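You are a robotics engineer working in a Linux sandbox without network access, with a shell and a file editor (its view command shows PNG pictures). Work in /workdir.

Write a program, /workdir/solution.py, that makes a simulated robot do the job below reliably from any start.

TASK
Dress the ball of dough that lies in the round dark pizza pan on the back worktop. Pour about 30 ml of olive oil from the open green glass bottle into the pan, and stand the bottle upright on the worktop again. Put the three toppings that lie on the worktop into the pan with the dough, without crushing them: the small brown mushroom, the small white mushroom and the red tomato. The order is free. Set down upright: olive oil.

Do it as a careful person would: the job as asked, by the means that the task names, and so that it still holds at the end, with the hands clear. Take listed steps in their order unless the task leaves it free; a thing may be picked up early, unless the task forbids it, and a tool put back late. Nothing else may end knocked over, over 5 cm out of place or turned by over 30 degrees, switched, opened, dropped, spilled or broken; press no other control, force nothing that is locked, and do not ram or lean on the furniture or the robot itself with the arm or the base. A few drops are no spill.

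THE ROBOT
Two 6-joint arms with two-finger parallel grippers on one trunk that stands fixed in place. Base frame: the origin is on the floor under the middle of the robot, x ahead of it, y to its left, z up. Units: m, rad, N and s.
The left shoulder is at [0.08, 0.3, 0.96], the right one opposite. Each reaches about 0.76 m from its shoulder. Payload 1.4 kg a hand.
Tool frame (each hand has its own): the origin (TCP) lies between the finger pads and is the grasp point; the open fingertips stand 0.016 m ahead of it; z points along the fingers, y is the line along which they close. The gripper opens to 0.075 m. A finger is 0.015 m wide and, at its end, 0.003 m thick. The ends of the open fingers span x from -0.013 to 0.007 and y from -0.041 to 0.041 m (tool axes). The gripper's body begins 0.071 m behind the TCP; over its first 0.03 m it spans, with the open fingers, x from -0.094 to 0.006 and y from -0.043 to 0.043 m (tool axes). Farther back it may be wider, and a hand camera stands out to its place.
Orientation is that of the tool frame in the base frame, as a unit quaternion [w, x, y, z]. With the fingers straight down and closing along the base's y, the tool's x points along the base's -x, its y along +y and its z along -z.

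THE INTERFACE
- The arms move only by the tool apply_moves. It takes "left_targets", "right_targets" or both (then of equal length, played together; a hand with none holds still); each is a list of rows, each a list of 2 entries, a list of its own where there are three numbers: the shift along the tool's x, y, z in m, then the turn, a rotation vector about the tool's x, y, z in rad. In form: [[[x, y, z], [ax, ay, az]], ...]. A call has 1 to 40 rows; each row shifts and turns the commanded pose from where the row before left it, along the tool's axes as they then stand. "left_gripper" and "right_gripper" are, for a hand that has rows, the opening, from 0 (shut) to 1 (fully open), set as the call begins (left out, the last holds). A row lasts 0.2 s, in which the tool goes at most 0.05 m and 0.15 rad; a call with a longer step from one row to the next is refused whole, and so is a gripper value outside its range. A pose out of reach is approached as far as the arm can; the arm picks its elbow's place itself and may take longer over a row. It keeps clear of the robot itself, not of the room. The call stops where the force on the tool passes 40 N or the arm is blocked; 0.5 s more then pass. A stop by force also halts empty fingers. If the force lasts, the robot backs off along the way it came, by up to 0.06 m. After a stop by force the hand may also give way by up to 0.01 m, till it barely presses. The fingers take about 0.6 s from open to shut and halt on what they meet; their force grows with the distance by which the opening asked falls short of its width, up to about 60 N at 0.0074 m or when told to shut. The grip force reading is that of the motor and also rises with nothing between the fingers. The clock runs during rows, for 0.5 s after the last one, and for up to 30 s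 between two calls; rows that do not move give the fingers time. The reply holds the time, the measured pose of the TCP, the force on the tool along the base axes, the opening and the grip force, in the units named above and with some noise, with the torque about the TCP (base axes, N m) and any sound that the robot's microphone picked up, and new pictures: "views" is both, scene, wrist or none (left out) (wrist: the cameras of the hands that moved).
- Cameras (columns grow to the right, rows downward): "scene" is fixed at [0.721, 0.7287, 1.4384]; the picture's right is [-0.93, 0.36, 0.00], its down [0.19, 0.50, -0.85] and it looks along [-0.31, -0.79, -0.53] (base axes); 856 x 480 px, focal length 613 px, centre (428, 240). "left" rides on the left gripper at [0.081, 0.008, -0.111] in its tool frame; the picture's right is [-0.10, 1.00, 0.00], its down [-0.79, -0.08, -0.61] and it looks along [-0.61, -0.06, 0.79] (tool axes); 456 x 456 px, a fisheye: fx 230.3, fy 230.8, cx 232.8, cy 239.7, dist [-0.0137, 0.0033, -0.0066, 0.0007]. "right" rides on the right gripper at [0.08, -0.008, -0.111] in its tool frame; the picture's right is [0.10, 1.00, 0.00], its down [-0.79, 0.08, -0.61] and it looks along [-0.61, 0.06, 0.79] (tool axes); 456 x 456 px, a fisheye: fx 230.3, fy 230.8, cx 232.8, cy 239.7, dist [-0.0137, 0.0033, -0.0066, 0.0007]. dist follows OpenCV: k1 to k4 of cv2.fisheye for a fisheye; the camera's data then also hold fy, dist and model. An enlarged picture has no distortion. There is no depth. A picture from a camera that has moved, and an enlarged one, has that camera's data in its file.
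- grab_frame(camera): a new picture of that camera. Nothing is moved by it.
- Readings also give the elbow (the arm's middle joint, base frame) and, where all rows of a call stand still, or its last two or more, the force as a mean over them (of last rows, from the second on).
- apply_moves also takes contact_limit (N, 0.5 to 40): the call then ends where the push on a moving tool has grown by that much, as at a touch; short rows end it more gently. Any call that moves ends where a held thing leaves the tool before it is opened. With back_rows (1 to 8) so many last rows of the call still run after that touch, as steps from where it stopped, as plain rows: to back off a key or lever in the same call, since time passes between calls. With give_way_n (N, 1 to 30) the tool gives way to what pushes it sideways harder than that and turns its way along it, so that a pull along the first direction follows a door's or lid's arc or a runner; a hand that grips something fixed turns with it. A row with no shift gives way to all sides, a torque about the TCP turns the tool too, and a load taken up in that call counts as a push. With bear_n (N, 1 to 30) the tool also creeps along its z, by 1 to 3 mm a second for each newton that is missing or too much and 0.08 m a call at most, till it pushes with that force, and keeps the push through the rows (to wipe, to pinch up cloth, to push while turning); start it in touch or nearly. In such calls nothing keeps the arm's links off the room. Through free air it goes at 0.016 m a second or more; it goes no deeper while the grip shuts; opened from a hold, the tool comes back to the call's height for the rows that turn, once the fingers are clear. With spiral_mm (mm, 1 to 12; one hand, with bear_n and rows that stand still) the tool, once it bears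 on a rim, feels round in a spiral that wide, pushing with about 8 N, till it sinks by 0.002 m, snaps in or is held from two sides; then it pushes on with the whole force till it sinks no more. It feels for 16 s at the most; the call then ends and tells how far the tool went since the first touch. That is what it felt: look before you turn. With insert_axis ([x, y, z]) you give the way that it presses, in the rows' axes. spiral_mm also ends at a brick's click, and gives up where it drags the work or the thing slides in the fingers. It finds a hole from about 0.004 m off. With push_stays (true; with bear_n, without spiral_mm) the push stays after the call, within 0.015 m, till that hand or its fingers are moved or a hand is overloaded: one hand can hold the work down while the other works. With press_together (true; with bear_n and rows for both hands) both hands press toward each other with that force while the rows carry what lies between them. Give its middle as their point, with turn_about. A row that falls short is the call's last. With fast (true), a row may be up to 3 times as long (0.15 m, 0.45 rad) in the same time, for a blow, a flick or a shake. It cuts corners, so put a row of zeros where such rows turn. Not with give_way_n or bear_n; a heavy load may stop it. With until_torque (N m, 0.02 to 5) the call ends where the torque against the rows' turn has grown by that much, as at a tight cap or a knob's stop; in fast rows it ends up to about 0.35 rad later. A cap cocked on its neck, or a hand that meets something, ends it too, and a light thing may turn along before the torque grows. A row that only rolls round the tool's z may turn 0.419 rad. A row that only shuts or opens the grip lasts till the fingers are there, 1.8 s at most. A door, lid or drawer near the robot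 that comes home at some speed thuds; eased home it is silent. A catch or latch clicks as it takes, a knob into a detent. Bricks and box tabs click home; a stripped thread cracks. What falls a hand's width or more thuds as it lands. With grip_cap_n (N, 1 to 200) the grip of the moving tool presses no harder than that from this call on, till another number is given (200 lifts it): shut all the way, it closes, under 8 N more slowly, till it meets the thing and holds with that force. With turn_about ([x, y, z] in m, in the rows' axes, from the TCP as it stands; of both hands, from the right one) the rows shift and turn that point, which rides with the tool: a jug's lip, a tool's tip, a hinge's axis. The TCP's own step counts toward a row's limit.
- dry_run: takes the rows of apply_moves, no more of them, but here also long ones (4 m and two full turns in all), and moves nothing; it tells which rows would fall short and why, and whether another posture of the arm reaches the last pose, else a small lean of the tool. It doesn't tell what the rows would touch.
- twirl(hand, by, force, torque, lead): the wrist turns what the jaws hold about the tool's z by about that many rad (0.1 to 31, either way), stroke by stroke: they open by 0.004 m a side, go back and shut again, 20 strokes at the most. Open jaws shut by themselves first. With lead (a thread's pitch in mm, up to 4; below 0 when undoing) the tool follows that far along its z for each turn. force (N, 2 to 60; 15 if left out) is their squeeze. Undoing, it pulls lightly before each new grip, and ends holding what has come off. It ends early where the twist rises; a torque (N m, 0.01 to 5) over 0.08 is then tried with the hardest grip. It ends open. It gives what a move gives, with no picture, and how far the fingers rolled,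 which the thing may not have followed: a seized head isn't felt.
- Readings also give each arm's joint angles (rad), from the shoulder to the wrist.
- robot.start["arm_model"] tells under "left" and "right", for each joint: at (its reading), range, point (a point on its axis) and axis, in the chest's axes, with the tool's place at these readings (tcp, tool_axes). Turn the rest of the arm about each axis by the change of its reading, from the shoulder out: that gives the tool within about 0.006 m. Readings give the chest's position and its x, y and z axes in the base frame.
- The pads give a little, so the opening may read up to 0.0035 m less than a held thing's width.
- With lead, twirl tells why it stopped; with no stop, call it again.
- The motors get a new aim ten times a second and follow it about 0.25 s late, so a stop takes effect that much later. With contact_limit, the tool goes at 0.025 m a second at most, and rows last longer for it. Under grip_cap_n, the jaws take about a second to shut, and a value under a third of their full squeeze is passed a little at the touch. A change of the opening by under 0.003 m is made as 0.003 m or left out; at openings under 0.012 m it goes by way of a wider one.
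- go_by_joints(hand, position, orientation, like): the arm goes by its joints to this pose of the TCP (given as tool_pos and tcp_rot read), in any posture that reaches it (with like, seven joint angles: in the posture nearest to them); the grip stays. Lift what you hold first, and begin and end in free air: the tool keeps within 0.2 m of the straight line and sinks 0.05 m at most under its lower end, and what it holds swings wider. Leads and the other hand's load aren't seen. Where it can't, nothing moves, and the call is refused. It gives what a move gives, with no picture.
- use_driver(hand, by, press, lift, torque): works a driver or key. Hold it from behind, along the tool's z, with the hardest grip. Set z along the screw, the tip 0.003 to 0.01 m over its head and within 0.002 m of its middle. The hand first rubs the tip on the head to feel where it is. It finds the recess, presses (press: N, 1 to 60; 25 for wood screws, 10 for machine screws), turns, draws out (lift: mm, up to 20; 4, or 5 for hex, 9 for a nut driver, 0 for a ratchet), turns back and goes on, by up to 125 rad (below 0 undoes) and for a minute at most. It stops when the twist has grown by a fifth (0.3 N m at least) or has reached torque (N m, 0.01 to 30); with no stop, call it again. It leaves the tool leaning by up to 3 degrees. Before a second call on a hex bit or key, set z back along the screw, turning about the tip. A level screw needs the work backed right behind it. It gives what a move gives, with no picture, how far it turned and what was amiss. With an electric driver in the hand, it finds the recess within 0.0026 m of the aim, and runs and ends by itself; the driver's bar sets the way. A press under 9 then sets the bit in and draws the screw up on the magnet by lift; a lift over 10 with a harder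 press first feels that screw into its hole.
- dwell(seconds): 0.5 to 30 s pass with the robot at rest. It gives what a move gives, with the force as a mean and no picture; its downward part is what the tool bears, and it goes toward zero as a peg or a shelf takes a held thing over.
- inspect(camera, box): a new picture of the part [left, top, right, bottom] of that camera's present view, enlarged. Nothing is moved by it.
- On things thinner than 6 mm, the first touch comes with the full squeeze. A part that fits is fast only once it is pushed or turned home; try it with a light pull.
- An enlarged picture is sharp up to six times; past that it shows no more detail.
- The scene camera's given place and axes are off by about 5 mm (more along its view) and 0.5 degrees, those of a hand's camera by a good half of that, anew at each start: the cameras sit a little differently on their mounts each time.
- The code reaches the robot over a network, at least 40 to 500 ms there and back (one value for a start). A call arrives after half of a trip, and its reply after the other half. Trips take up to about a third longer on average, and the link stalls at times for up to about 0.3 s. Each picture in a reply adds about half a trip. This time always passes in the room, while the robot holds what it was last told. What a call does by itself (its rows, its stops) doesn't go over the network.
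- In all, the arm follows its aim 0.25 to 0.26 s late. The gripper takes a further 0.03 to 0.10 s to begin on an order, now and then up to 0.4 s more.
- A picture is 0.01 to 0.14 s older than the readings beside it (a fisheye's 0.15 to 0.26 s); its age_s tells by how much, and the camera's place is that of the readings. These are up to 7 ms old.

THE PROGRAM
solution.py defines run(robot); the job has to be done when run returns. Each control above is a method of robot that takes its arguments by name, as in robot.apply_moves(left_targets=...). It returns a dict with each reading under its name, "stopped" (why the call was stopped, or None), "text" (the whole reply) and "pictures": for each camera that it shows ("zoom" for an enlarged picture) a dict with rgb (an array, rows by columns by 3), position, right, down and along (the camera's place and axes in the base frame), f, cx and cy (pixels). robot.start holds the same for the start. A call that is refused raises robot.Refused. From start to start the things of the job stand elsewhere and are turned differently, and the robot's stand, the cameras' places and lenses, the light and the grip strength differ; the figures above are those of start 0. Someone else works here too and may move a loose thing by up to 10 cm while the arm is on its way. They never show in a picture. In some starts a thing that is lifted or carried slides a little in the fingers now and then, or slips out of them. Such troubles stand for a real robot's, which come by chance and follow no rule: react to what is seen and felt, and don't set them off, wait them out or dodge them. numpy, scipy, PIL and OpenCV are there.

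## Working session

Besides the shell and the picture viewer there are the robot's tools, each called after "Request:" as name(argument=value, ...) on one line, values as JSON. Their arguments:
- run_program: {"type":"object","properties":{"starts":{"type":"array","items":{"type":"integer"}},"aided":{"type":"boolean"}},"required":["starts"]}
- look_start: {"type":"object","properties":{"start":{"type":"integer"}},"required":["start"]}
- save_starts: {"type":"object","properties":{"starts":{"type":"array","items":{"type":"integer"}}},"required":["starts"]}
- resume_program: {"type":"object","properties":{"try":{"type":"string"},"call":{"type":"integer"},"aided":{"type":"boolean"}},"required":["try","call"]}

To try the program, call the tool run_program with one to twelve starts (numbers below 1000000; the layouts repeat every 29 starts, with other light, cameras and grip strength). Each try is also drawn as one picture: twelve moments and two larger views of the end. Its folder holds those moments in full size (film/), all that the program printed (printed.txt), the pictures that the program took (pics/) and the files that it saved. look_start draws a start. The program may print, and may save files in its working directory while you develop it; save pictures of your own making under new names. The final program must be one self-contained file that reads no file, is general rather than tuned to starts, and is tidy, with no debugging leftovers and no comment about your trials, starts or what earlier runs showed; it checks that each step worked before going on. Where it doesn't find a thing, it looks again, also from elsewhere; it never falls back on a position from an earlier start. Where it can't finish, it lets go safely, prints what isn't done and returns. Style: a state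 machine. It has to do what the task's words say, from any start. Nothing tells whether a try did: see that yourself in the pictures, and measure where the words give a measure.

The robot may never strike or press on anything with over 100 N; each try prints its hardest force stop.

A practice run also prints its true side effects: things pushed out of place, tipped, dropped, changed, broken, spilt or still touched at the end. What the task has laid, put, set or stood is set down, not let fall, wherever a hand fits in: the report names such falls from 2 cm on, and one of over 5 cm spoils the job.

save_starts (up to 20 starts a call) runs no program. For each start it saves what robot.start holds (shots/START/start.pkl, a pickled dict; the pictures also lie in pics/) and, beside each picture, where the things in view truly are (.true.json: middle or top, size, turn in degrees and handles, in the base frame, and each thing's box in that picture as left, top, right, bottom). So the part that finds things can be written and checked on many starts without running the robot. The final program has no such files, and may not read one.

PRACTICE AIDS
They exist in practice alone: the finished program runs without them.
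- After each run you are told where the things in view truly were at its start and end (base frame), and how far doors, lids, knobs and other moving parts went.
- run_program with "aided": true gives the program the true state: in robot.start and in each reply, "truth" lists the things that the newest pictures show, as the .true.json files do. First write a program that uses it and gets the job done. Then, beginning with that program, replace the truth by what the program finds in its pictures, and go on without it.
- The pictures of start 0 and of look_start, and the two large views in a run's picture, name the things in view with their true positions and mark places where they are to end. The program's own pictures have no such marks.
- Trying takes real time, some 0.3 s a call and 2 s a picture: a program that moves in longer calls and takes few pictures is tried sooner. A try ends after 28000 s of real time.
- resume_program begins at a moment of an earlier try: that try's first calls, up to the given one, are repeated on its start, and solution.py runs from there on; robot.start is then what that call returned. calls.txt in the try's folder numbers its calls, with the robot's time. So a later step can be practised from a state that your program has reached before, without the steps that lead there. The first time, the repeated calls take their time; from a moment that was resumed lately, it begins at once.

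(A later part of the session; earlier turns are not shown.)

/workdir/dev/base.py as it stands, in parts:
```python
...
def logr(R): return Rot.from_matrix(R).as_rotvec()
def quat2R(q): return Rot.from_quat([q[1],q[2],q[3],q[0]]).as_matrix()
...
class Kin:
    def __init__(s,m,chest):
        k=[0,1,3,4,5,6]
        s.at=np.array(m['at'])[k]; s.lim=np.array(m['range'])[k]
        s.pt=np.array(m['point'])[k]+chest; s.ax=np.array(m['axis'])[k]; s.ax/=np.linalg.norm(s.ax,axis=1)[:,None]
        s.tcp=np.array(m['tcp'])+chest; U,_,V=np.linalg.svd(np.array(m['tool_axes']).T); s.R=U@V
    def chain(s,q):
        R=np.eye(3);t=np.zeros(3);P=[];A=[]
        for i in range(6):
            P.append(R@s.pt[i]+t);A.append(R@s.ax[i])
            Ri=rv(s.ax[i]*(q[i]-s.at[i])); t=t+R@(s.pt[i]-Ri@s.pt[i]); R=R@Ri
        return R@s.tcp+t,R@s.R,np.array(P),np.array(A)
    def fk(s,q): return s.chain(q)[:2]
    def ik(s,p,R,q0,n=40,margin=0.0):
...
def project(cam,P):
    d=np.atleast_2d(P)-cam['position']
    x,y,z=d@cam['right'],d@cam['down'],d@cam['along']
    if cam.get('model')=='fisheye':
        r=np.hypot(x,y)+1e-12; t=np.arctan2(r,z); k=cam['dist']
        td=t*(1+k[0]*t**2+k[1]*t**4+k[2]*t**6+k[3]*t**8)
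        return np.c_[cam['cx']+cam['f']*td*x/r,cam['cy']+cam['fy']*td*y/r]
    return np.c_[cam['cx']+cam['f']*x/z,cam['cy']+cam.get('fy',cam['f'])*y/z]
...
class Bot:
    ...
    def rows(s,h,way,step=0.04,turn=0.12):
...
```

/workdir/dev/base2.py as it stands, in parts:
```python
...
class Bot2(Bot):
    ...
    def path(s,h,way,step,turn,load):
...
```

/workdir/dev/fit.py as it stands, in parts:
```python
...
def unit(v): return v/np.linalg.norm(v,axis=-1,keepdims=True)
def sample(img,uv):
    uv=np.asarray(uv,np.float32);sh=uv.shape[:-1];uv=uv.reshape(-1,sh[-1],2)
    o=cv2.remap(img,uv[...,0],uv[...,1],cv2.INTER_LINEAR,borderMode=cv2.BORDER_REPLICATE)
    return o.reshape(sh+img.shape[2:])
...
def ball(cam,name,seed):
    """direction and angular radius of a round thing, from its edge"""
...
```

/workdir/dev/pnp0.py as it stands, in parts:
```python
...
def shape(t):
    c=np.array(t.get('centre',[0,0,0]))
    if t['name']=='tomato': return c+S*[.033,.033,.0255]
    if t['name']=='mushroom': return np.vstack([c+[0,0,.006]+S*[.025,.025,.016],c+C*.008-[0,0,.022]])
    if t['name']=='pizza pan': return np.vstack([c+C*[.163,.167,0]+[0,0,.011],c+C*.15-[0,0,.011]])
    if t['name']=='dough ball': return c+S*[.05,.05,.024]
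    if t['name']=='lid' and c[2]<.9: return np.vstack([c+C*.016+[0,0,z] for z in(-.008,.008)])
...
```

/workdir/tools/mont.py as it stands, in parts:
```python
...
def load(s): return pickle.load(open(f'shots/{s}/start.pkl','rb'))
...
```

```bash
cd /workdir; cat > dev/t9.py <<'E'
import sys;sys.path.insert(0,'dev')
from fit import *
L=pickle.load(open(f'runs/010_start0/log.pkl','rb'));st=L[0][2]
kin=Kin(st['arm_model']['left'],np.array(st['chest position']))
p,R,P,A=kin.chain(kin.at);print('lim',np.degrees(kin.lim).round().tolist());print('pts in tool',(P-p)@R);print('axes in tool',A@R);print(P)
ims=[]
for s in range(40):
    d=pickle.load(open(f'shots/{s}/start.pkl','rb'));cam=d['pictures']['scene']
    for h in('left','right'):
        p=np.array(d[h+'_tool_pos']);R=quat2R(d[h+'_tcp_rot']);v=unit(p-0.1*R[:,2]-cam['position'])@R
        uv=project(cam,[p,p-0.2*R[:,2]])
        if (uv>25).all() and (uv<[830,460]).all() and (p-cam['position'])@cam['along']>0.2: ims.append((v,s,h,cam,p,R))
out=[]
for ax in(0,1):
  for v,s,h,cam,p,R in sorted(ims,key=lambda e:-abs(e[0][ax]))[:3]:
    print(ax,s,h,v)
    g=np.arange(-.15,.15,.0005);X,Z=np.meshgrid(g,np.arange(-.27,.03,.0005))
    im=sample(cam['rgb'],project(cam,(p+X[...,None]*R[:,1-ax]+Z[...,None]*R[:,2]).reshape(-1,3)).reshape(*X.shape,2))[...,::-1].copy()
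    im=(255*(im/255.)**.6).astype(np.uint8);im[40::100,::4]=(0,255,255);im[::4,::100]=(0,255,255);out.append(im)
cv2.imwrite('view/a.png',np.vstack([np.hstack(out[:3]),np.hstack(out[3:])]))
E
python3 dev/t9.py
```

```text
lim [[-148.0, 173.0], [-88.0, 118.0], [2.0, 175.0], [-88.0, 88.0], [2.0, 178.0], [-118.0, 118.0]]
pts in tool [[ 0.3362 -0.0024 -0.0327]
 [ 0.3163 -0.002  -0.0737]
 [ 0.1984  0.0004 -0.3099]
 [-0.0441  0.0006 -0.2403]
 [-0.0835  0.0001 -0.1663]
 [-0.044   0.     -0.131 ]]
axes in tool [[-0.0027 -0.0087  1.    ]
 [ 0.0032  1.      0.0087]
 [ 0.0032  1.      0.0087]
 [ 0.0032  1.      0.0087]
 [-1.      0.0032  0.    ]
 [ 0.     -0.     -1.    ]]
[[0.0601 0.2998 0.919 ]
 [0.0801 0.2999 0.9599]
 [0.1986 0.3006 1.1958]
 [0.4409 0.302  1.1256]
 [0.4802 0.3023 1.0515]
 [0.4406 0.3024 1.0163]]
0 31 left [ 0.6263 -0.5038  0.595 ]
0 8 left [ 0.6235 -0.3952  0.6746]
0 21 left [ 0.5208 -0.4609  0.7186]
1 37 left [0.2778 0.8848 0.374 ]
1 1 left [0.2305 0.8834 0.408 ]
1 35 left [0.1446 0.8824 0.4477]
```

View /workdir/view/a.png

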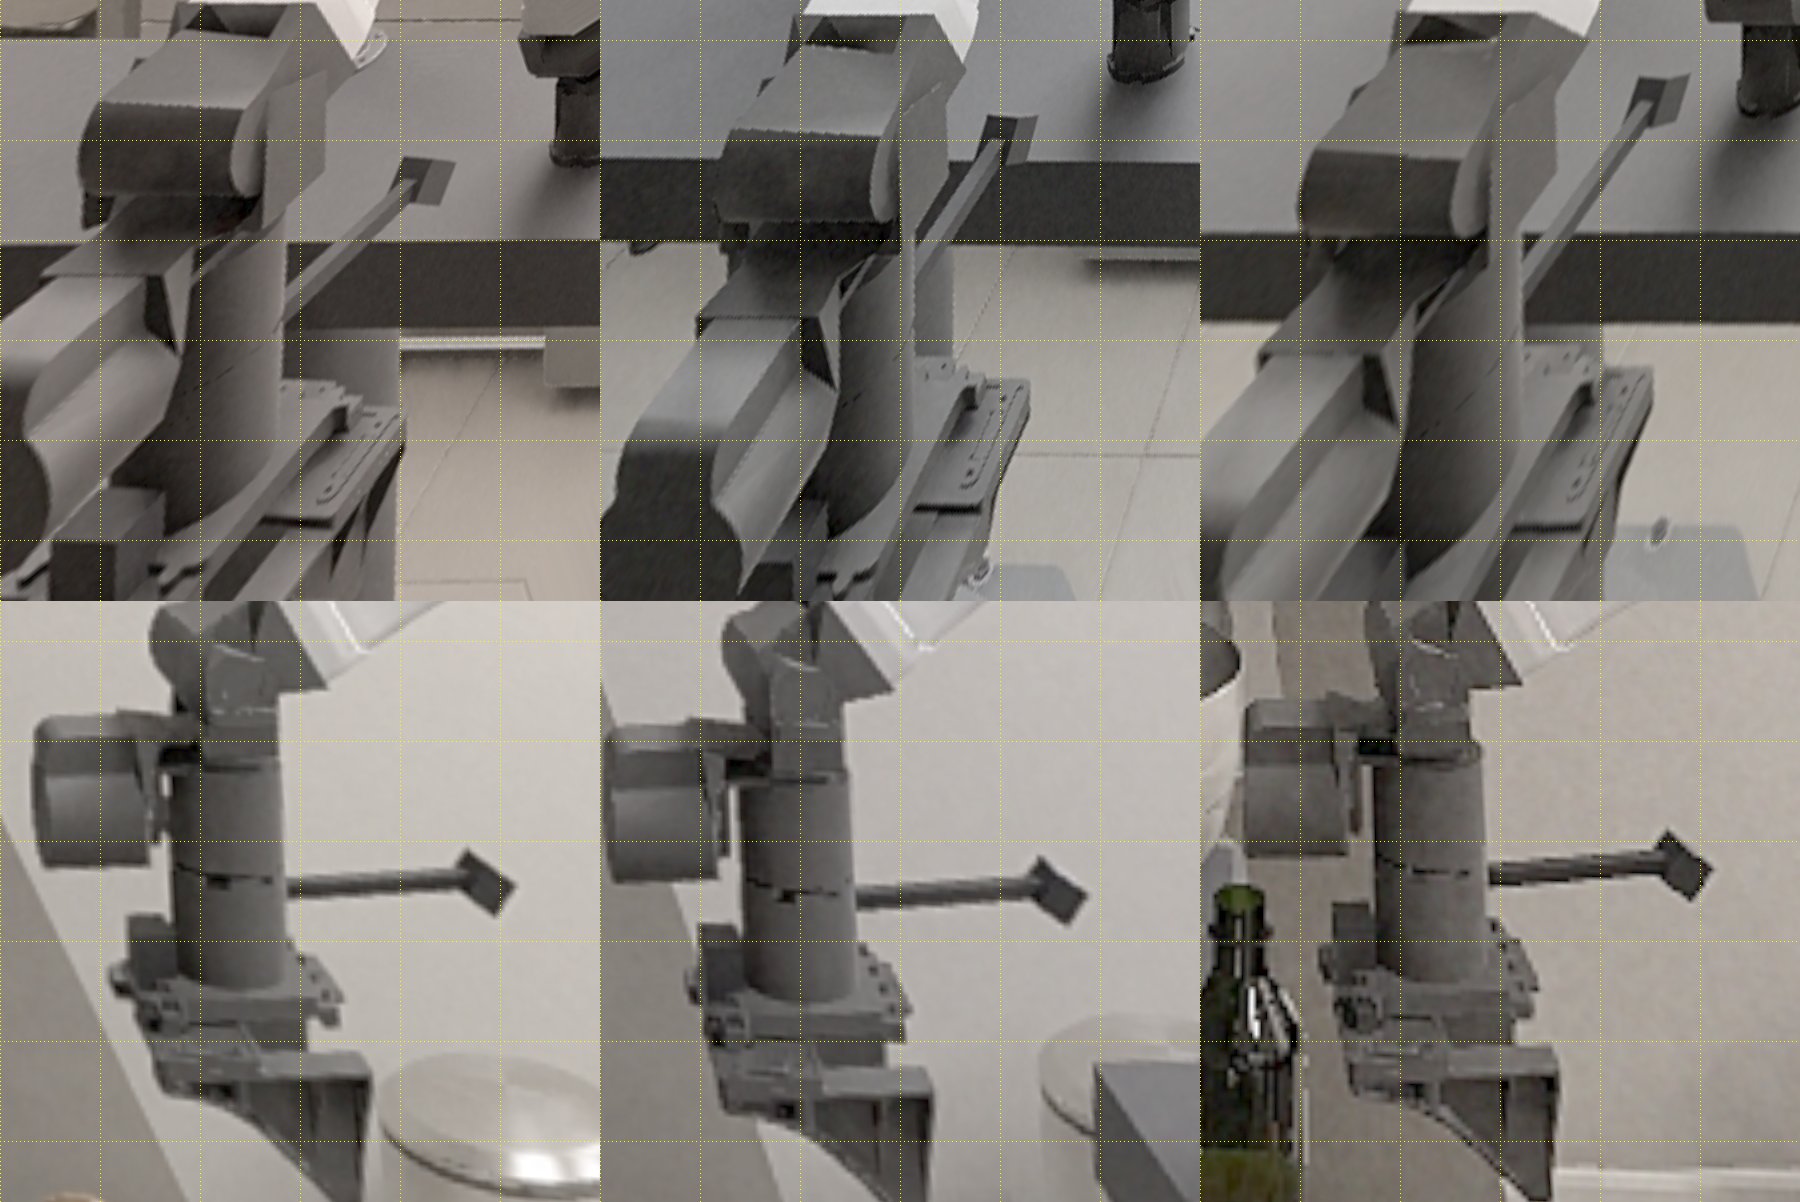

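```bash
cd /workdir; cat > dev/t10.py <<'E'
import sys;sys.path.insert(0,'dev')
from fit import *
import glob
for d in sorted(glob.glob('runs/011*')):
    L=pickle.load(open(d+'/log.pkl','rb'))
    for h in('left','right'):
      kin=Kin(L[0][2]['arm_model'][h],np.array(L[0][2]['chest position']));qp=None;rows=[]
      for i,l in enumerate(L):
        if h+'_joint angles' not in l[2]: continue
        q=np.array(l[2][h+'_joint angles'])[[0,1,3,4,5,6]]
        qc,ok=kin.ik(*l[3][h],q)
        if 'reach' in l[2]['text']:
            t=[x for x in l[2]['text'].split('\n') if 'reach' in x and h in x]
            if t: print(d,i,h,t[0][:330],np.degrees(q).round(),'j4pt',kin.chain(q)[2][3],np.degrees(qc-q).round(1))
        elif qp is not None and ok: rows.append((np.sign(qc-qp)*(abs(qc-qp)>0.03),np.degrees(qc-q)))
        qp=qc
      S=np.array([r[0] for r in rows]);E=np.array([r[1] for r in rows])
      print(d[-7:],h,'up',np.array([E[S[:,j]>0,j].mean() if (S[:,j]>0).any() else np.nan for j in range(6)]).round(1),'down',np.array([E[S[:,j]<0,j].mean() if (S[:,j]<0).any() else np.nan for j in range(6)]).round(1))
E
python3 dev/t10.py
```

```text
start10 left up [0.1 0.7 0.6 0.3 0.4 0.3] down [ 0.1  0.1 -0.6 -0.5  0.   0.1]
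start10 right up [0.4 0.6 0.3 0.6 0.6 0.5] down [-0.1 -0.2 -0.6 -0.3 -0.  -0.2]
start16 left up [ 0.1  0.3  0.9  0.3 -0.5  0.3] down [-0.5  0.2 -0.9 -0.5 -0.   0.2]
start16 right up [0.3 0.5 0.3 1.6 0.3 0.4] down [-0.2 -0.  -0.3 -0.1 -0.2 -0.3]
start18 left up [-0.   0.2  1.1  0.4  0.3  0.2] down [ 0.2  0.2 -0.7 -0.5  0.1 -0.2]
start18 right up [0.1 0.5 0.3 0.6 0.4 0.7] down [-0.1  0.2 -0.4 -0.5 -0.5 -0.4]
start25 left up [0.3 0.8 0.6 0.2 0.2 0.2] down [-0.   0.1 -0.8 -0.8  0.4  0.1]
start25 right up [0.2 0.4 0.4 0.4 0.2 0.1] down [-0.5 -0.3 -0.6 -0.3 -0.2 -0.4]
runs/011_start26 2 left left hand out of reach, approached as far as the arm can: row 6 (row 6: the arm would meet the robot's body; short by 0.007 m and 0.017 rad) [  9. -64. 142.  40.  91.   0.] j4pt [0.0682 0.2987 1.1854] [ -1.1 -10.8  13.7  -8.3  -0.9  -0.3]
runs/011_start26 3 left left hand out of reach, approached as far as the arm can: row 1 (row 1: the arm would meet the robot's body; short by 0.037 m and 0.0 rad) [  9. -64. 143.  39.  91.   0.] j4pt [0.0701 0.2984 1.183 ] [ -1.3  12.6  22.7 -40.3  -1.   -0.4]
runs/011_start26 5 left left hand out of reach, approached as far as the arm can: row 1 (row 1: joint 4 at its end (1 is at the shoulder); short by 0.006 m and 0.052 rad) [  6. -30.  74.  88.  87.  -2.] j4pt [0.0758 0.2982 1.4071] [ 29.7  38.4   4.7 -34.8   2.    1.4]
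start26 left up [  0.5 -13.4  -1.  -12.9   nan   nan] down [ nan  0.2 36.5  nan  0.1  0.1]
start26 right up [0.8 nan nan 0.7 nan nan] down [  1.5   3.5   4.8 -16.3   0.2   0.1]
_start4 left up [-0.1  0.6  0.5  0.3  0.2  0.1] down [-0.1  0.1 -1.1 -0.5  0.1 -0. ]
_start4 right up [0.3 0.7 0.3 0.7 0.4 0.3] down [ nan -0.3 -0.5 -0.3 -0.1 -0.3]
```

```bash
mkdir -p /workdir/src; cd /workdir; cat > src/a_head.py <<'E'
"""Dresses the dough in the pizza pan: about 30 ml of olive oil, then three toppings.

The hand cameras find the things, and the same sightings correct the arms' pose readings.
Every grasp and every way is checked for reach and clearance before the arm moves.
The oil is measured by the area of its puddle, which the free hand watches.
Class Job is the state machine.
"""
from functools import cached_property
from typing import NamedTuple

import cv2
import numpy as np
from scipy.optimize import least_squares

rad = np.radians
UP = np.array([0.0, 0.0, 1.0])

# ------------------------------------------------------------------ the things (m, N, ml)

WORKTOP = 0.82
WORK_AREA = np.array([[0.24, -0.62], [0.90, 0.62]])
PAN_RADIUS, PAN_RIM, PAN_FLOOR, FLOOR_RADIUS = 0.164, 0.843, 0.826, 0.147


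class Round(NamedTuple):
    """A thing that looks like a flattened ball."""
    label: str
    radius: float
    half_height: float
    middle: float  # height of its widest part over what it lies on
    top: float


ROUND = {
    "dough": Round("dough", 0.0500, 0.024, 0.018, 0.044),
    "tomato": Round("tomato", 0.0330, 0.027, 0.026, 0.055),
    "white": Round("white mushroom", 0.0250, 0.016, 0.029, 0.045),
    "brown": Round("brown mushroom", 0.0245, 0.015, 0.029, 0.045),
}
TOPPINGS = ("white", "tomato", "brown")
SOFT_GRIP = 4.5

# (height, radius) from the foot to the mouth
BOTTLE = np.array([(0.001, 0.0300), (0.004, 0.0305), (0.131, 0.0305), (0.164, 0.013), (0.198, 0.013)])
BOTTLE_HEIGHT, BOTTLE_MIDDLE = 0.198, 0.10
BOTTLE_WEIGHT, BOTTLE_MASS_HEIGHT = 4.5, 0.075
OIL_WANTED = 30.0
OIL_PER_AREA = 2700.0  # ml in a square metre of settled puddle


class Trouble(Exception):
    """A step did not work."""


# ------------------------------------------------------------------ geometry

def unit(v):
    return v / np.linalg.norm(v, axis=-1, keepdims=True)


def turn(vector):
    return cv2.Rodrigues(np.asarray(vector, float))[0]


def turn_vector(rotation):
    return cv2.Rodrigues(np.ascontiguousarray(rotation))[0].ravel()


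def from_quaternion(q):
    sine = np.linalg.norm(q[1:])
    return turn(np.array(q[1:]) * 2 * np.arctan2(sine, q[0]) / max(sine, 1e-9))


def attitude(yaw, pitch, roll=0.0):
    """Tool axes whose z points along yaw, pitch below the horizon, with the camera underneath."""
    c, s = np.cos(pitch), np.sin(pitch)
    return turn(yaw * UP) @ np.array([[-s, 0, c], [0, 1, 0], [-c, 0, -s]]) @ turn(roll * UP)


def heading(angle):
    return np.stack([np.cos(angle), np.sin(angle), np.zeros_like(angle)], -1)


def bearing(v):
    return np.arctan2(v[1], v[0])


def at_height(xy, z):
    xy = np.asarray(xy, float)[..., :2]
    return np.concatenate([xy, np.broadcast_to(z, xy.shape[:-1])[..., None]], -1)


def in_work_area(points):
    xy = points[..., :2]
    return ((xy > WORK_AREA[0]) & (xy < WORK_AREA[1])).all(-1)


def grid(xs, ys):
    return np.stack(np.meshgrid(xs, ys, indexing="ij"), -1)


E
cat > src/b_vision.py <<'E'
# ------------------------------------------------------------------ pictures

class Picture:
    """A picture with its camera's pose, which can be corrected afterwards."""

    def __init__(self, data):
        self.rgb = data["rgb"].astype(np.float32)
        self.read_position = self.position = np.array(data["position"], float)
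        self.read_axes = self.axes = np.array([data["right"], data["down"], data["along"]], float).T
        self.focal = np.array([data["f"], data.get("fy", data["f"])])
        self.centre = np.array([data["cx"], data["cy"]])
        self.size = np.array(self.rgb.shape[1::-1])
        self.bend = data["dist"] if data.get("model") == "fisheye" else None

    def correct(self, rotation, shift):
        self.position, self.axes = rotation @ self.read_position + shift, rotation @ self.read_axes

    def stretch(self, angle):
        return 1 + sum(k * angle ** (2 * i + 2) for i, k in enumerate(self.bend))

    def project(self, points):
        v = (points - self.position) @ self.axes
        if self.bend is None:
            return self.centre + self.focal * v[..., :2] / np.maximum(v[..., 2:], 1e-3)
        off_axis = np.linalg.norm(v[..., :2], axis=-1, keepdims=True) + 1e-12
        angle = np.arctan2(off_axis, v[..., 2:])
        return self.centre + self.focal * v[..., :2] / off_axis * angle * self.stretch(np.minimum(angle, 1.4))

    def rays(self, pixels):
        xy = (pixels - self.centre) / self.focal
        if self.bend is None:
            return unit(at_height(xy, 1.0)) @ self.axes.T
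        angle = bent = np.linalg.norm(xy, axis=-1, keepdims=True) + 1e-12
        for _ in range(4):
            angle = bent / self.stretch(angle)
        return np.concatenate([xy / bent * np.sin(angle), np.cos(angle)], -1) @ self.axes.T

    def shows(self, pixels):
        inside = ((pixels > 2) & (pixels < self.size - 3)).all(-1)
        if self.bend is not None:
            inside &= np.linalg.norm((pixels - self.centre) / self.focal, axis=-1) < 1.07
        return inside

    @staticmethod
    def sample(image, pixels):
        table = np.asarray(pixels, np.float32).reshape(-1, pixels.shape[-2], 2)
        values = cv2.remap(image, table, None, cv2.INTER_LINEAR, borderMode=cv2.BORDER_REPLICATE)
        return values.reshape(pixels.shape[:-1] + image.shape[2:])

    @cached_property
    def colours(self):
        """Lightness, redness and yellowness as logarithms, so that exposure and cast only shift them."""
        log = np.log(cv2.GaussianBlur(self.rgb, (0, 0), 0.7) + 6)
        return np.dstack([log.mean(2), log[..., 0] - log[..., 1], log[..., 1] - log[..., 2]])

    @cached_property
    def tones(self):
        """The colours relative to those of the worktop."""
        pixels = grid(np.arange(2, self.size[0], 6), np.arange(2, self.size[1], 6)).reshape(-1, 2)
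        pixels = pixels[self.shows(pixels)]
        rays = self.rays(pixels)
        hits = self.position + rays * (WORKTOP - self.position[2]) / np.minimum(rays[:, 2:], -1e-6)
        on_top = in_work_area(hits) & (hits[:, 0] > 0.42)
        pixels = pixels[on_top] if on_top.sum() > 50 else pixels
        return self.colours - np.median(self.colours[pixels[:, 1], pixels[:, 0]], axis=0)


# ------------------------------------------------------------------ finding round things

class Sighting(NamedTuple):
    """A thing's middle in the camera's axes, with the relative errors across and along the view."""
    offset: np.ndarray
    across: float
    along: float

    def point(self, picture):
        return picture.position + picture.axes @ self.offset


def has_colour(name, tones):
    light, red, yellow = np.moveaxis(tones, -1, 0)
    if name == "tomato":
        return (red > 0.5) & (light > -0.8)
    if name == "brown":
        return (red > 0.09) & (red < 0.5) & (yellow > 0.1) & (light > 0.1)
    return (light > 0.4) & (abs(red) < 0.1) & (yellow < 0.25)


def flatness(thing, way):
    return np.sqrt(way[2] ** 2 + (thing.half_height / thing.radius) ** 2 * (1 - way[2] ** 2))


def colour_seeds(picture, name):
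    """Directions and angular radii of the largest discs that fit into patches of a thing's colour."""
    mask = has_colour(name, picture.tones).astype(np.uint8)
    outlines = cv2.findContours(mask, cv2.RETR_CCOMP, cv2.CHAIN_APPROX_SIMPLE)[0]
    for outline in outlines:
        cv2.drawContours(mask, [outline], 0, 1, cv2.FILLED)
    depth = cv2.distanceTransform(mask, cv2.DIST_L2, 5)
    rows, columns = np.nonzero((depth >= 3) & (depth == cv2.dilate(depth, np.ones((7, 7)))))
    taken = []
    for i in np.argsort(-depth[rows, columns])[:200]:
        pixel, radius = np.array([columns[i], rows[i]], float), depth[rows[i], columns[i]]
        if all(np.linalg.norm(pixel - other) > reach for other, reach in taken):
            taken.append((pixel, radius))
            way, *rim = picture.rays(pixel + radius * np.array([(0, 0), (1, 0), (0, 1), (-1, 0), (0, -1)]))
            yield way, np.arccos(np.dot(rim, way)).mean() / flatness(ROUND[name], way)


def measure_round(picture, name, way, angle):
    """Fits a round thing's outline near a guess; None where there is none of that colour."""
    thing, pixel = ROUND[name], 1 / picture.focal[0]
    signal = picture.rgb[..., 0] - picture.rgb[..., 1] if name == "tomato" else picture.rgb[..., 0]
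    signal = cv2.GaussianBlur(signal, (0, 0), 0.7)
    spokes = heading(np.linspace(0, 2 * np.pi, 48, endpoint=False))[:, :2]
    each, near = np.arange(len(spokes)), np.arange(-2, 3)
    for least, most in ((0.6, 1.55), (0.8, 1.2)):
        level = unit(np.cross(way, UP + 1e-6))
        plane = np.array([level, flatness(thing, way) * np.cross(way, level)])
        radii = np.arange(least * angle - pixel, most * angle + 2 * pixel, pixel / 2)
        pixels = picture.project(picture.position + way + radii[:, None] * (spokes @ plane)[:, None])
        profile = picture.sample(signal, pixels)
        fall = np.maximum(profile[:, :-2] - profile[:, 2:], 1e-3)
        edge = np.clip(fall.argmax(1), 2, fall.shape[1] - 3)
        weights = fall[each[:, None], edge[:, None] + near] ** 2
        reach = radii[edge + 1] + pixel / 2 * (weights @ near) / weights.sum(1)
        seen = picture.shows(pixels[each, np.minimum(edge + 5, len(radii) - 1)])
        if seen.mean() < 0.55:
            return None
        points, tolerance = (reach[:, None] * spokes)[seen], 0.025 * angle + 0.3 * pixel
        fit = least_squares(lambda x: (np.linalg.norm(points - x[:2], axis=1) - x[2]) / tolerance,
                            [0, 0, np.median(reach[seen])], loss="cauchy", x_scale=angle)
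        way, angle = unit(way + fit.x[:2] @ plane), fit.x[2]
        if not 3 * pixel < angle < 0.6:
            return None
    fitting = (abs(fit.fun) < 2).sum() / len(spokes)
    inside = picture.project(picture.position + way + 0.45 * angle * spokes @ plane)
    if fitting < 0.55 or has_colour(name, picture.sample(picture.tones, inside)).mean() < 0.55:
        return None
    doubt = 1 + 8 * (1 - fitting)
    return Sighting(way @ picture.axes * thing.radius / np.sin(np.arctan(angle)),
                    doubt * (0.3 * pixel + 0.015 * angle), doubt * (0.02 + 0.4 * pixel / angle))


def find_round(picture, name, expected=None):
    """All sightings of a round thing that could lie on the worktop."""
    thing, seeds = ROUND[name], []
    for way, angle in colour_seeds(picture, name):
        distance = thing.radius / np.sin(angle)
        height = picture.position[2] + way[2] * distance - WORKTOP - thing.middle
        if abs(height) < 0.02 + 0.4 * distance and distance < 1.6:
            seeds.append((abs(height) / distance, way, angle))
    seeds = [seed[1:] for seed in sorted(seeds, key=lambda seed: seed[0])[:5]]
    if expected is not None and picture.shows(picture.project(expected)):
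        offset = expected - picture.position
        seeds.append((unit(offset), thing.radius / np.linalg.norm(offset)))
    return [s for s in (measure_round(picture, name, *seed) for seed in seeds) if s is not None]


# ------------------------------------------------------------------ finding the bottle and the pan

def edge_scores(picture, pixels, normals, reach):
    """How much like an outline it looks at each half pixel along the normals: a step with calm outside."""
    steps = np.arange(-reach - 1, reach + 4.1, 0.5)
    line = pixels[:, None] + steps[:, None] * normals[:, None]
    sideways = normals[:, None, ::-1] * [1, -1]
    profile = np.mean([picture.sample(picture.colours, line + k * sideways) for k in range(-2, 3)], axis=0)
    step = ((profile[:, 4:] - profile[:, :-4]) ** 2).sum(2)
    step /= step + 0.1 ** 2
    return (step[:, :-6] - 0.3 * (step[:, 5:-1] + step[:, 6:])).astype(np.float32)


def fit_outline(picture, outline, guess, spread):
    """The parameters near guess for which outline(parameters) lies best on edges, and how well."""
    guess, spread = np.array(guess, float), np.array(spread, float)
    best, chance = guess, np.random.default_rng(0)
    for width in (1.0, 0.35, 0.12):
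        points, outward = outline(best)
        pixels = picture.project(points)
        seen = picture.shows(pixels)
        if seen.mean() < 0.5:
            return guess, 0.0
        normals = unit(picture.project(points + 1e-4 * outward) - pixels)
        slopes = np.stack([100 * ((picture.project(outline(best + nudge / 100)[0]) - pixels) * normals).sum(1)
                           for nudge in np.diag(spread)], 1)[seen]
        reach = min(int(3 * width * np.linalg.norm(slopes, axis=1).max()) + 3, 120)
        scores = edge_scores(picture, pixels[seen], normals[seen], reach)
        mean, covariance = np.zeros(len(guess)), width ** 2 * np.eye(len(guess))
        for _ in range(7):
            blur = np.sqrt(((slopes @ covariance) * slopes).sum(1).mean())
            smooth = cv2.GaussianBlur(scores, (2 * int(blur) + 3, 1), max(0.3, 0.35 * blur))
            tries = chance.multivariate_normal(mean, covariance, 2500)
            places = np.clip(np.rint(2 * (tries @ slopes.T + reach)).astype(int), 0, scores.shape[1] - 1)
            quality = smooth[np.arange(len(scores)), places].mean(1)
            elite = np.argsort(quality - 0.004 * ((tries + (best - guess) / spread) ** 2).sum(1))[-40:]
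            mean, covariance = tries[elite].mean(0), 1.3 * np.cov(tries[elite].T) + 1e-6 * np.eye(len(guess))
        best = best + mean * spread
    return best, quality[elite].mean()


def bottle_outline(eye, foot, axis, up_to=BOTTLE_HEIGHT):
    """Points on the bottle's outline as seen from eye, and the outward directions there."""
    height = (eye - foot) @ axis
    toward = eye - foot - height * axis
    distance = np.linalg.norm(toward)
    plane = np.array([toward, np.cross(axis, toward)]) / distance
    z = np.tile(np.linspace(0.004, up_to - 0.003, 36), 2)
    radius = np.interp(z, *BOTTLE.T)
    slope = (np.interp(z + 0.001, *BOTTLE.T) - np.interp(z - 0.001, *BOTTLE.T)) / 0.002
    around = np.arccos(np.clip((radius + slope * (height - z)) / distance, -0.9, 0.9)) * np.repeat([1, -1], 36)
    radial = heading(around)[:, :2] @ plane
    points = [foot + z[:, None] * axis + radius[:, None] * radial]
    outward = [radial - slope[:, None] * axis]
    for (z, radius), side, count in ((BOTTLE[0], -1, 19), (BOTTLE[-1], 1, 7)):
        if z <= up_to:
            radial = heading(np.linspace(-1.1, 1.1, count) + np.pi * (side * (height - z) > 0))[:, :2] @ plane
            points.append(foot + z * axis + radius * radial)
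            across = np.cross(np.cross(axis, radial), points[-1] - eye)
            outward.append(across * side * np.sign(across @ axis)[:, None])
    return np.vstack(points), unit(np.vstack(outward))


def measure_bottle(picture, foot, axis, shift, lean, up_to=BOTTLE_HEIGHT):
    """The bottle's foot and axis near a guess, and how well its outline fits."""
    sideways = unit(np.cross(axis, picture.position - foot))
    plane = np.array([sideways, np.cross(sideways, axis)])

    def pose(x):
        leaning = unit(axis + x[3:] @ plane)
        return x[:3] - BOTTLE_MIDDLE * leaning, leaning

    x, quality = fit_outline(picture, lambda x: bottle_outline(picture.position, *pose(x), up_to),
                             np.r_[foot + BOTTLE_MIDDLE * axis, 0, 0], [shift] * 3 + [lean] * 2)
    return (*pose(x), quality)


def column_means(picture, image, places, heights, aside=0.0):
    """The mean of an image over upright lines at the places; NaN where they are mostly out of view."""
    sideways = unit(np.cross(at_height(places, WORKTOP) - picture.position, UP))
    points = (at_height(places, WORKTOP) + aside * sideways)[..., None, :] + heights[:, None] * UP
    pixels = picture.project(points)
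    seen = picture.shows(pixels)
    mean = (picture.sample(image, pixels) * seen).sum(-1) / np.maximum(seen.sum(-1), 1)
    return np.where(seen.mean(-1) > 0.6, mean, np.nan)


def peaks(places, scores, least, apart):
    """The best places with a score over least, at least that far apart."""
    places, scores, found = places.reshape(-1, 2), np.nan_to_num(scores.ravel(), nan=-np.inf), []
    while scores.max() > least and len(found) < 6:
        found.append(places[scores.argmax()])
        scores = np.where(np.linalg.norm(places - found[-1], axis=1) < apart, -np.inf, scores)
    return found


def places_near(low, high, step=0.008):
    return grid(*(np.arange(a, b, step) for a, b in zip(low, high)))


def bottle_likeness(picture, places):
    """High where an upright thing with a yellow-green foot and a dark top stands at a place."""
    light, red, yellow = np.moveaxis(cv2.GaussianBlur(picture.tones, (0, 0), 1.0), -1, 0)
    green = np.clip(yellow - 2.5 * np.maximum(red, 0) - 2 * np.maximum(light - 0.1, 0), 0, 0.3) / 0.3
    foot, body, neck = np.linspace(0, 0.012, 3), np.linspace(0.02, 0.13, 8), np.linspace(0.145, 0.19, 4)

    def contrast(image, heights, inner, outer):
        mean = [column_means(picture, image, places, heights, aside) for aside in (-outer, -inner, inner, outer)]
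        return (mean[1] + mean[2] - mean[0] - mean[3]) / 2

    dark = np.clip(-light, -0.4, 0.6)
    return (contrast(green, foot, 0.018, 0.045) + 0.5 * contrast(green, body, 0.018, 0.045)
            + 0.7 * contrast(dark, neck, 0.006, 0.035))


def find_bottle(picture, low, high):
    """The sighting of the upright bottle between two corners, or None."""
    places, best = places_near(low, high), None
    for place in peaks(places, bottle_likeness(picture, places), 0.25, 0.04)[:3]:
        foot, axis, quality = measure_bottle(picture, at_height(place, WORKTOP), UP, 0.008, 0.015)
        if quality > (best[0] if best else 0.42):
            best = quality, foot + BOTTLE_MIDDLE * axis
    return best and Sighting((best[1] - picture.position) @ picture.axes, 0.006, 0.025)


def find_brown_posts(pictures):
    """Places of upright reddish-brown things, such as a pepper mill, that all pictures agree on."""
    places, shares = places_near(*WORK_AREA), []
    for picture in pictures:
        red = cv2.GaussianBlur(picture.tones[..., 1], (0, 0), 1.2)
        brown = ((red > 0.08) & (red < 0.7) & (picture.tones[..., 0] < 0.4)).astype(np.float32)
        shares.append(column_means(picture, brown, places, np.linspace(0.005, 0.11, 8)))
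    return peaks(places, np.mean(shares, axis=0), 0.6, 0.05)


def measure_pan(picture, guess):
    """The pan's middle near a guess, and how well its rim fits."""
    outward = heading(np.linspace(0, 2 * np.pi, 90, endpoint=False))
    middle, quality = fit_outline(picture, lambda x: (x + PAN_RADIUS * outward, outward),
                                  at_height(guess, PAN_RIM), [0.03, 0.03, 0.002])
    return middle[:2], quality


# ------------------------------------------------------------------ measuring the oil

class Puddle:
    """Measures the oil on the pan's floor by comparing enlarged pictures with one of the dry pan."""
    CELL = 0.0015

    def __init__(self, pan, spot, dry):
        steps = np.arange(-0.16, 0.16, self.CELL)
        self.points = at_height(pan + grid(steps, steps), PAN_FLOOR)
        self.floor = np.linalg.norm(self.points[..., :2] - pan, axis=-1) < FLOOR_RADIUS + 0.006
        self.near_spot = np.linalg.norm(self.points[..., :2] - spot, axis=-1) < 0.04
        self.dry = self.from_above(dry)

    def from_above(self, picture):
        pixels = picture.project(self.points)
        self.floor &= picture.shows(pixels)
        return cv2.GaussianBlur(picture.sample(picture.colours, pixels), (0, 0), 1.3)

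    def volume(self, picture):
        change = self.from_above(picture) - self.dry
        change -= np.median(change[self.floor], axis=0)
        noise = 1.5 * np.median(abs(change[self.floor]), axis=0)
        wet = (change[..., 2] > max(0.085, 3 * noise[2])) | (change[..., 0] > max(0.14, 4 * noise[0]))
        disc = cv2.getStructuringElement(cv2.MORPH_ELLIPSE, (7, 7))
        wet = cv2.morphologyEx((wet & self.floor).astype(np.uint8), cv2.MORPH_CLOSE, disc)
        wet = cv2.morphologyEx(wet, cv2.MORPH_OPEN, disc)
        cv2.drawContours(wet, cv2.findContours(wet, cv2.RETR_EXTERNAL, cv2.CHAIN_APPROX_SIMPLE)[0], -1, 1, cv2.FILLED)
        patches = cv2.connectedComponents(wet)[1]
        self.wet = np.isin(patches, patches[self.near_spot & (wet > 0)])
        return self.wet.sum() * self.CELL ** 2 * OIL_PER_AREA


E
cat > src/c_arm.py <<'E'
# ------------------------------------------------------------------ the arms

JOINTS = [0, 1, 3, 4, 5, 6]  # the moving ones among the seven readings
STIFFNESS = np.array([80.0, 80.0, 80.0, 10.0, 10.0, 10.0])  # N m / rad
CAMERA = np.array([0.081, 0.0, -0.111])
OPENING = 0.075


def mirrored(*balls):
    return [(x, side * y, z, radius) for x, y, z, radius in balls for side in (1, -1)]


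# the open hand as balls (x, y, z, radius) in the tool frame
HAND = np.array(
    mirrored((-0.003, 0.038, 0.009, 0.007), (-0.006, 0.036, -0.012, 0.010), (-0.010, 0.034, -0.032, 0.014),
             (-0.014, 0.030, -0.056, 0.018), (-0.045, 0.030, -0.058, 0.016), (-0.018, 0.022, -0.092, 0.027),
             (-0.070, 0.022, -0.092, 0.027), (0.088, 0.008, -0.120, 0.017))
    + [(0.015, 0, -0.125, 0.012), (0.05, 0, -0.123, 0.012), (-0.044, 0, -0.135, 0.033),
       (-0.044, 0, -0.185, 0.035), (-0.044, 0, -0.24, 0.042), (-0.11, 0, -0.165, 0.042)])


class Arm:
    """One arm. Joint angles are true ones: the readings plus an offset that the pictures tell."""

    def __init__(self, name, start):
        model, chest = start["arm_model"][name], np.array(start["chest position"])
        self.name = name
        self.rest = np.array(model["at"])[JOINTS]
        self.limits = np.array(model["range"])[JOINTS].T + [[rad(3)], [-rad(3)]]
        self.limits[0, 1], self.limits[0, 2], self.limits[1, 2] = rad(-55), rad(12), rad(155)
        self.points = np.array(model["point"])[JOINTS] + chest
        self.axes = unit(np.array(model["axis"])[JOINTS])
        self.cross = np.cross(np.eye(3), self.axes[:, None])
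        self.tcp = np.array(model["tcp"]) + chest
        u, _, v = np.linalg.svd(np.array(model["tool_axes"]).T)
        self.tool = u @ v
        self.shoulder = self.points[0]
        self.side = np.sign(self.shoulder[1])
        self.offset = np.zeros(6)
        self.load, self.mass_at = 0.0, np.zeros(3)
        self.holds, self.burden = None, np.zeros((0, 4))
        self.read(start)
        self.restart()
        self.home = self.solve([0.30, 0.28 * self.side, 1.13], attitude(-rad(10) * self.side, rad(60)))

    def read(self, reply):
        self.reading = np.array(reply[self.name + "_joint angles"])[JOINTS]
        self.read_pose = np.array(reply[self.name + "_tool_pos"]), from_quaternion(reply[self.name + "_tcp_rot"])
        self.width = reply[self.name + "_width"]

    def restart(self):
        """Takes the measured pose as the commanded one."""
        self.aim, self.trim, self.command = self.reading, np.zeros(6), self.read_pose

    @property
    def q(self):
        return self.aim + self.offset

    def chain(self, q):
        """The tool's position and axes and the joints' points and axes, for one or many postures."""
        angle = (q - self.rest)[..., None, None]
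        turns = np.eye(3) + np.sin(angle) * self.cross + (1 - np.cos(angle)) * (self.cross @ self.cross)
        rotation, shift = np.broadcast_to(np.eye(3), turns.shape[:-3] + (3, 3)), 0.0
        points, axes = np.empty(q.shape + (3,)), np.empty(q.shape + (3,))
        for i in range(6):
            points[..., i, :], axes[..., i, :] = rotation @ self.points[i] + shift, rotation @ self.axes[i]
            rotation = rotation @ turns[..., i, :, :]
            shift = points[..., i, :] - rotation @ self.points[i]
        return rotation @ self.tcp + shift, rotation @ self.tool, points, axes

    def pose(self, q=None):
        """The tool's pose in a posture; without one, where it has got to."""
        return self.chain(self.reading + self.offset if q is None else q)[:2]

    def correction(self, offset):
        """The rotation and shift from what is read to what is true."""
        (p0, r0), (p1, r1) = self.pose(self.reading), self.pose(self.reading + offset)
        return r1 @ r0.T, p1 - r1 @ r0.T @ p0

    def solve(self, position, rotation, seed=None):
        """The posture for a tool pose, or None."""
        q = self.rest.copy() if seed is None else seed.copy()
        for _ in range(25):
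            p, r, points, axes = self.chain(q)
            error = np.r_[position - p, 0.2 * turn_vector(rotation @ r.T)]
            if error @ error < 2e-4 ** 2:
                return q
            jacobian = np.hstack([np.cross(axes, p - points), 0.2 * axes]).T
            step = np.linalg.solve(jacobian.T @ jacobian + 1e-4 * np.eye(6), jacobian.T @ error)
            before, q = q, np.clip(q + step * min(1, 0.5 / abs(step).max()), *(self.limits + self.offset))
            if abs(q - before).max() < 2e-4:
                break
        return None

    def follow(self, poses, seed=None):
        """The postures for a sequence of tool poses, or None."""
        path = []
        for position, rotation in poses:
            seed = self.solve(position, rotation, seed)
            if seed is None:
                return None
            path.append(seed)
        return path

    def rise(self, q, height):
        """Postures straight up from q; the fingers lift toward the horizon where the reach demands it."""
        (position, rotation), path = self.pose(q), []
        for z in np.linspace(0, height, int(height / 0.035) + 2)[1:]:
            for tilt in [0.0] if self.holds == "bottle" else rad([0, 5, 10, 16, 24]):
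                higher = self.solve(position + z * UP, rotation @ turn([0, -tilt, 0]), q)
                if higher is not None:
                    break
            else:
                break
            q, rotation = higher, rotation @ turn([0, -tilt, 0])
            path.append(q)
        return path

    def balls(self, q, burden=None):
        """Middles and radii of balls that cover the hand, what it holds and the forearm."""
        position, rotation, points, _ = self.chain(q)
        own = np.vstack([HAND, self.burden if burden is None else burden])
        share = np.linspace(0.2, 1, 5)[:, None]
        forearm = (1 - share) * points[..., 3:4, :] + share * points[..., 2:3, :]
        hand = position[..., None, :] + own[:, :3] @ np.swapaxes(rotation, -1, -2)
        return np.concatenate([hand, forearm], -2), np.r_[own[:, 3], [0.037] * len(share)]

    def sag(self, q):
        """How far the joints give for each newton that the hand carries."""
        position, rotation, points, axes = self.chain(q)
        return np.cross(axes, (position + rotation @ self.mass_at)[..., None, :] - points)[..., 2] / STIFFNESS

    def rows(self, path, speed, load, trim):
        """Rows that lead smoothly along the postures while load and trim change to the given ones."""
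        aims = dense([self.aim] + [q - self.offset for q in path], least=8)
        share = np.linspace(0, 1, len(aims))[:, None]
        commands = aims + self.trim + share * (trim - self.trim)
        commands += self.sag(aims) * (self.load + share * (load - self.load))
        commands[0] = next(q for q in (self.free_solve(*self.command), commands[0]) if q is not None)
        positions, rotations = self.pose(commands)
        turns = [np.linalg.norm(turn_vector(a.T @ b)) for a, b in zip(rotations, rotations[1:])]
        lengths = np.maximum(np.linalg.norm(np.diff(positions, axis=0), axis=1) / 0.042, np.array(turns) / 0.12)
        along = np.r_[0, np.cumsum(lengths + 1e-9)]
        time = np.linspace(0, 1, int(1.5 * along[-1] / speed) + 2)[1:]
        commands = np.array([np.interp(time ** 2 * (3 - 2 * time) * along[-1], along, c) for c in commands.T]).T
        rows, (p0, r0) = [], self.command
        for p1, r1 in zip(*self.pose(commands)):
            rows.append([((p1 - p0) @ r0).tolist(), turn_vector(r0.T @ r1).tolist()])
            p0, r0 = p1, r1
        self.aim, self.load, self.trim, self.command = aims[-1], load, trim, (p0, r0)
        return rows


def dense(path, least=1):
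    """The postures of a path in joint space, with small steps between them."""
    legs = [np.linspace(a, b, max(int(abs(b - a).max() / 0.04) + 1, least // (len(path) - 1)) + 1)[1:]
            for a, b in zip(path, path[1:])]
    return np.vstack([path[0], *legs])


E
python3 - <<'E'
s=open('/workdir/src/c_arm.py').read()
s=s.replace('''        commands[0] = next(q for q in (self.free_solve(*self.command), commands[0]) if q is not None)
''','''        commands[0] = self.commanded
''').replace('''        self.aim, self.trim, self.command = self.reading, np.zeros(6), self.read_pose
''','''        self.aim, self.trim, self.commanded = self.reading, np.zeros(6), self.reading
''').replace('''        rows, (p0, r0) = [], self.command
''','''        rows, (p0, r0) = [], self.pose(self.commanded)
''').replace("self.aim, self.load, self.trim, self.command = aims[-1], load, trim, (p0, r0)","self.aim, self.load, self.trim, self.commanded = aims[-1], load, trim, commands[-1]").replace('''        self.read_pose = np.array(reply[self.name + "_tool_pos"]), from_quaternion(reply[self.name + "_tcp_rot"])
''','')
open('/workdir/src/c_arm.py','w').write(s)
E
python3 - <<'E'
import pickle,numpy as np,sys
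sys.path.insert(0,'/workdir/dev')
from base import *
import glob
# how well does FK(joint readings) agree with the pose readings?
for d in sorted(glob.glob('/workdir/runs/011*'))[:3]:
    L=pickle.load(open(d+'/log.pkl','rb'));kin=Kin(L[0][2]['arm_model']['right'],np.array(L[0][2]['chest position']))
    print([ (np.round(np.linalg.norm(kin.fk(np.array(l[2]['right_joint angles'])[[0,1,3,4,5,6]])[0]-l[2]['right_tool_pos'])*1e3,1).item(), np.round(np.degrees(np.linalg.norm(logr(kin.fk(np.array(l[2]['right_joint angles'])[[0,1,3,4,5,6]])[1].T@quat2R(l[2]['right_tcp_rot'])))),2).item()) for l in L if 'right_tool_pos' in l[2]])
E
```

```text
[(0.6, 0.05), (0.3, 0.18), (0.2, 0.07), (0.3, 0.07), (0.5, 0.07), (0.2, 0.04)]
[(0.5, 0.06), (0.9, 0.13), (0.4, 0.1), (0.1, 0.08), (0.6, 0.13), (0.7, 0.11)]
[(0.7, 0.14), (0.5, 0.13), (0.4, 0.17), (0.6, 0.04), (0.7, 0.15), (0.7, 0.15)]
```

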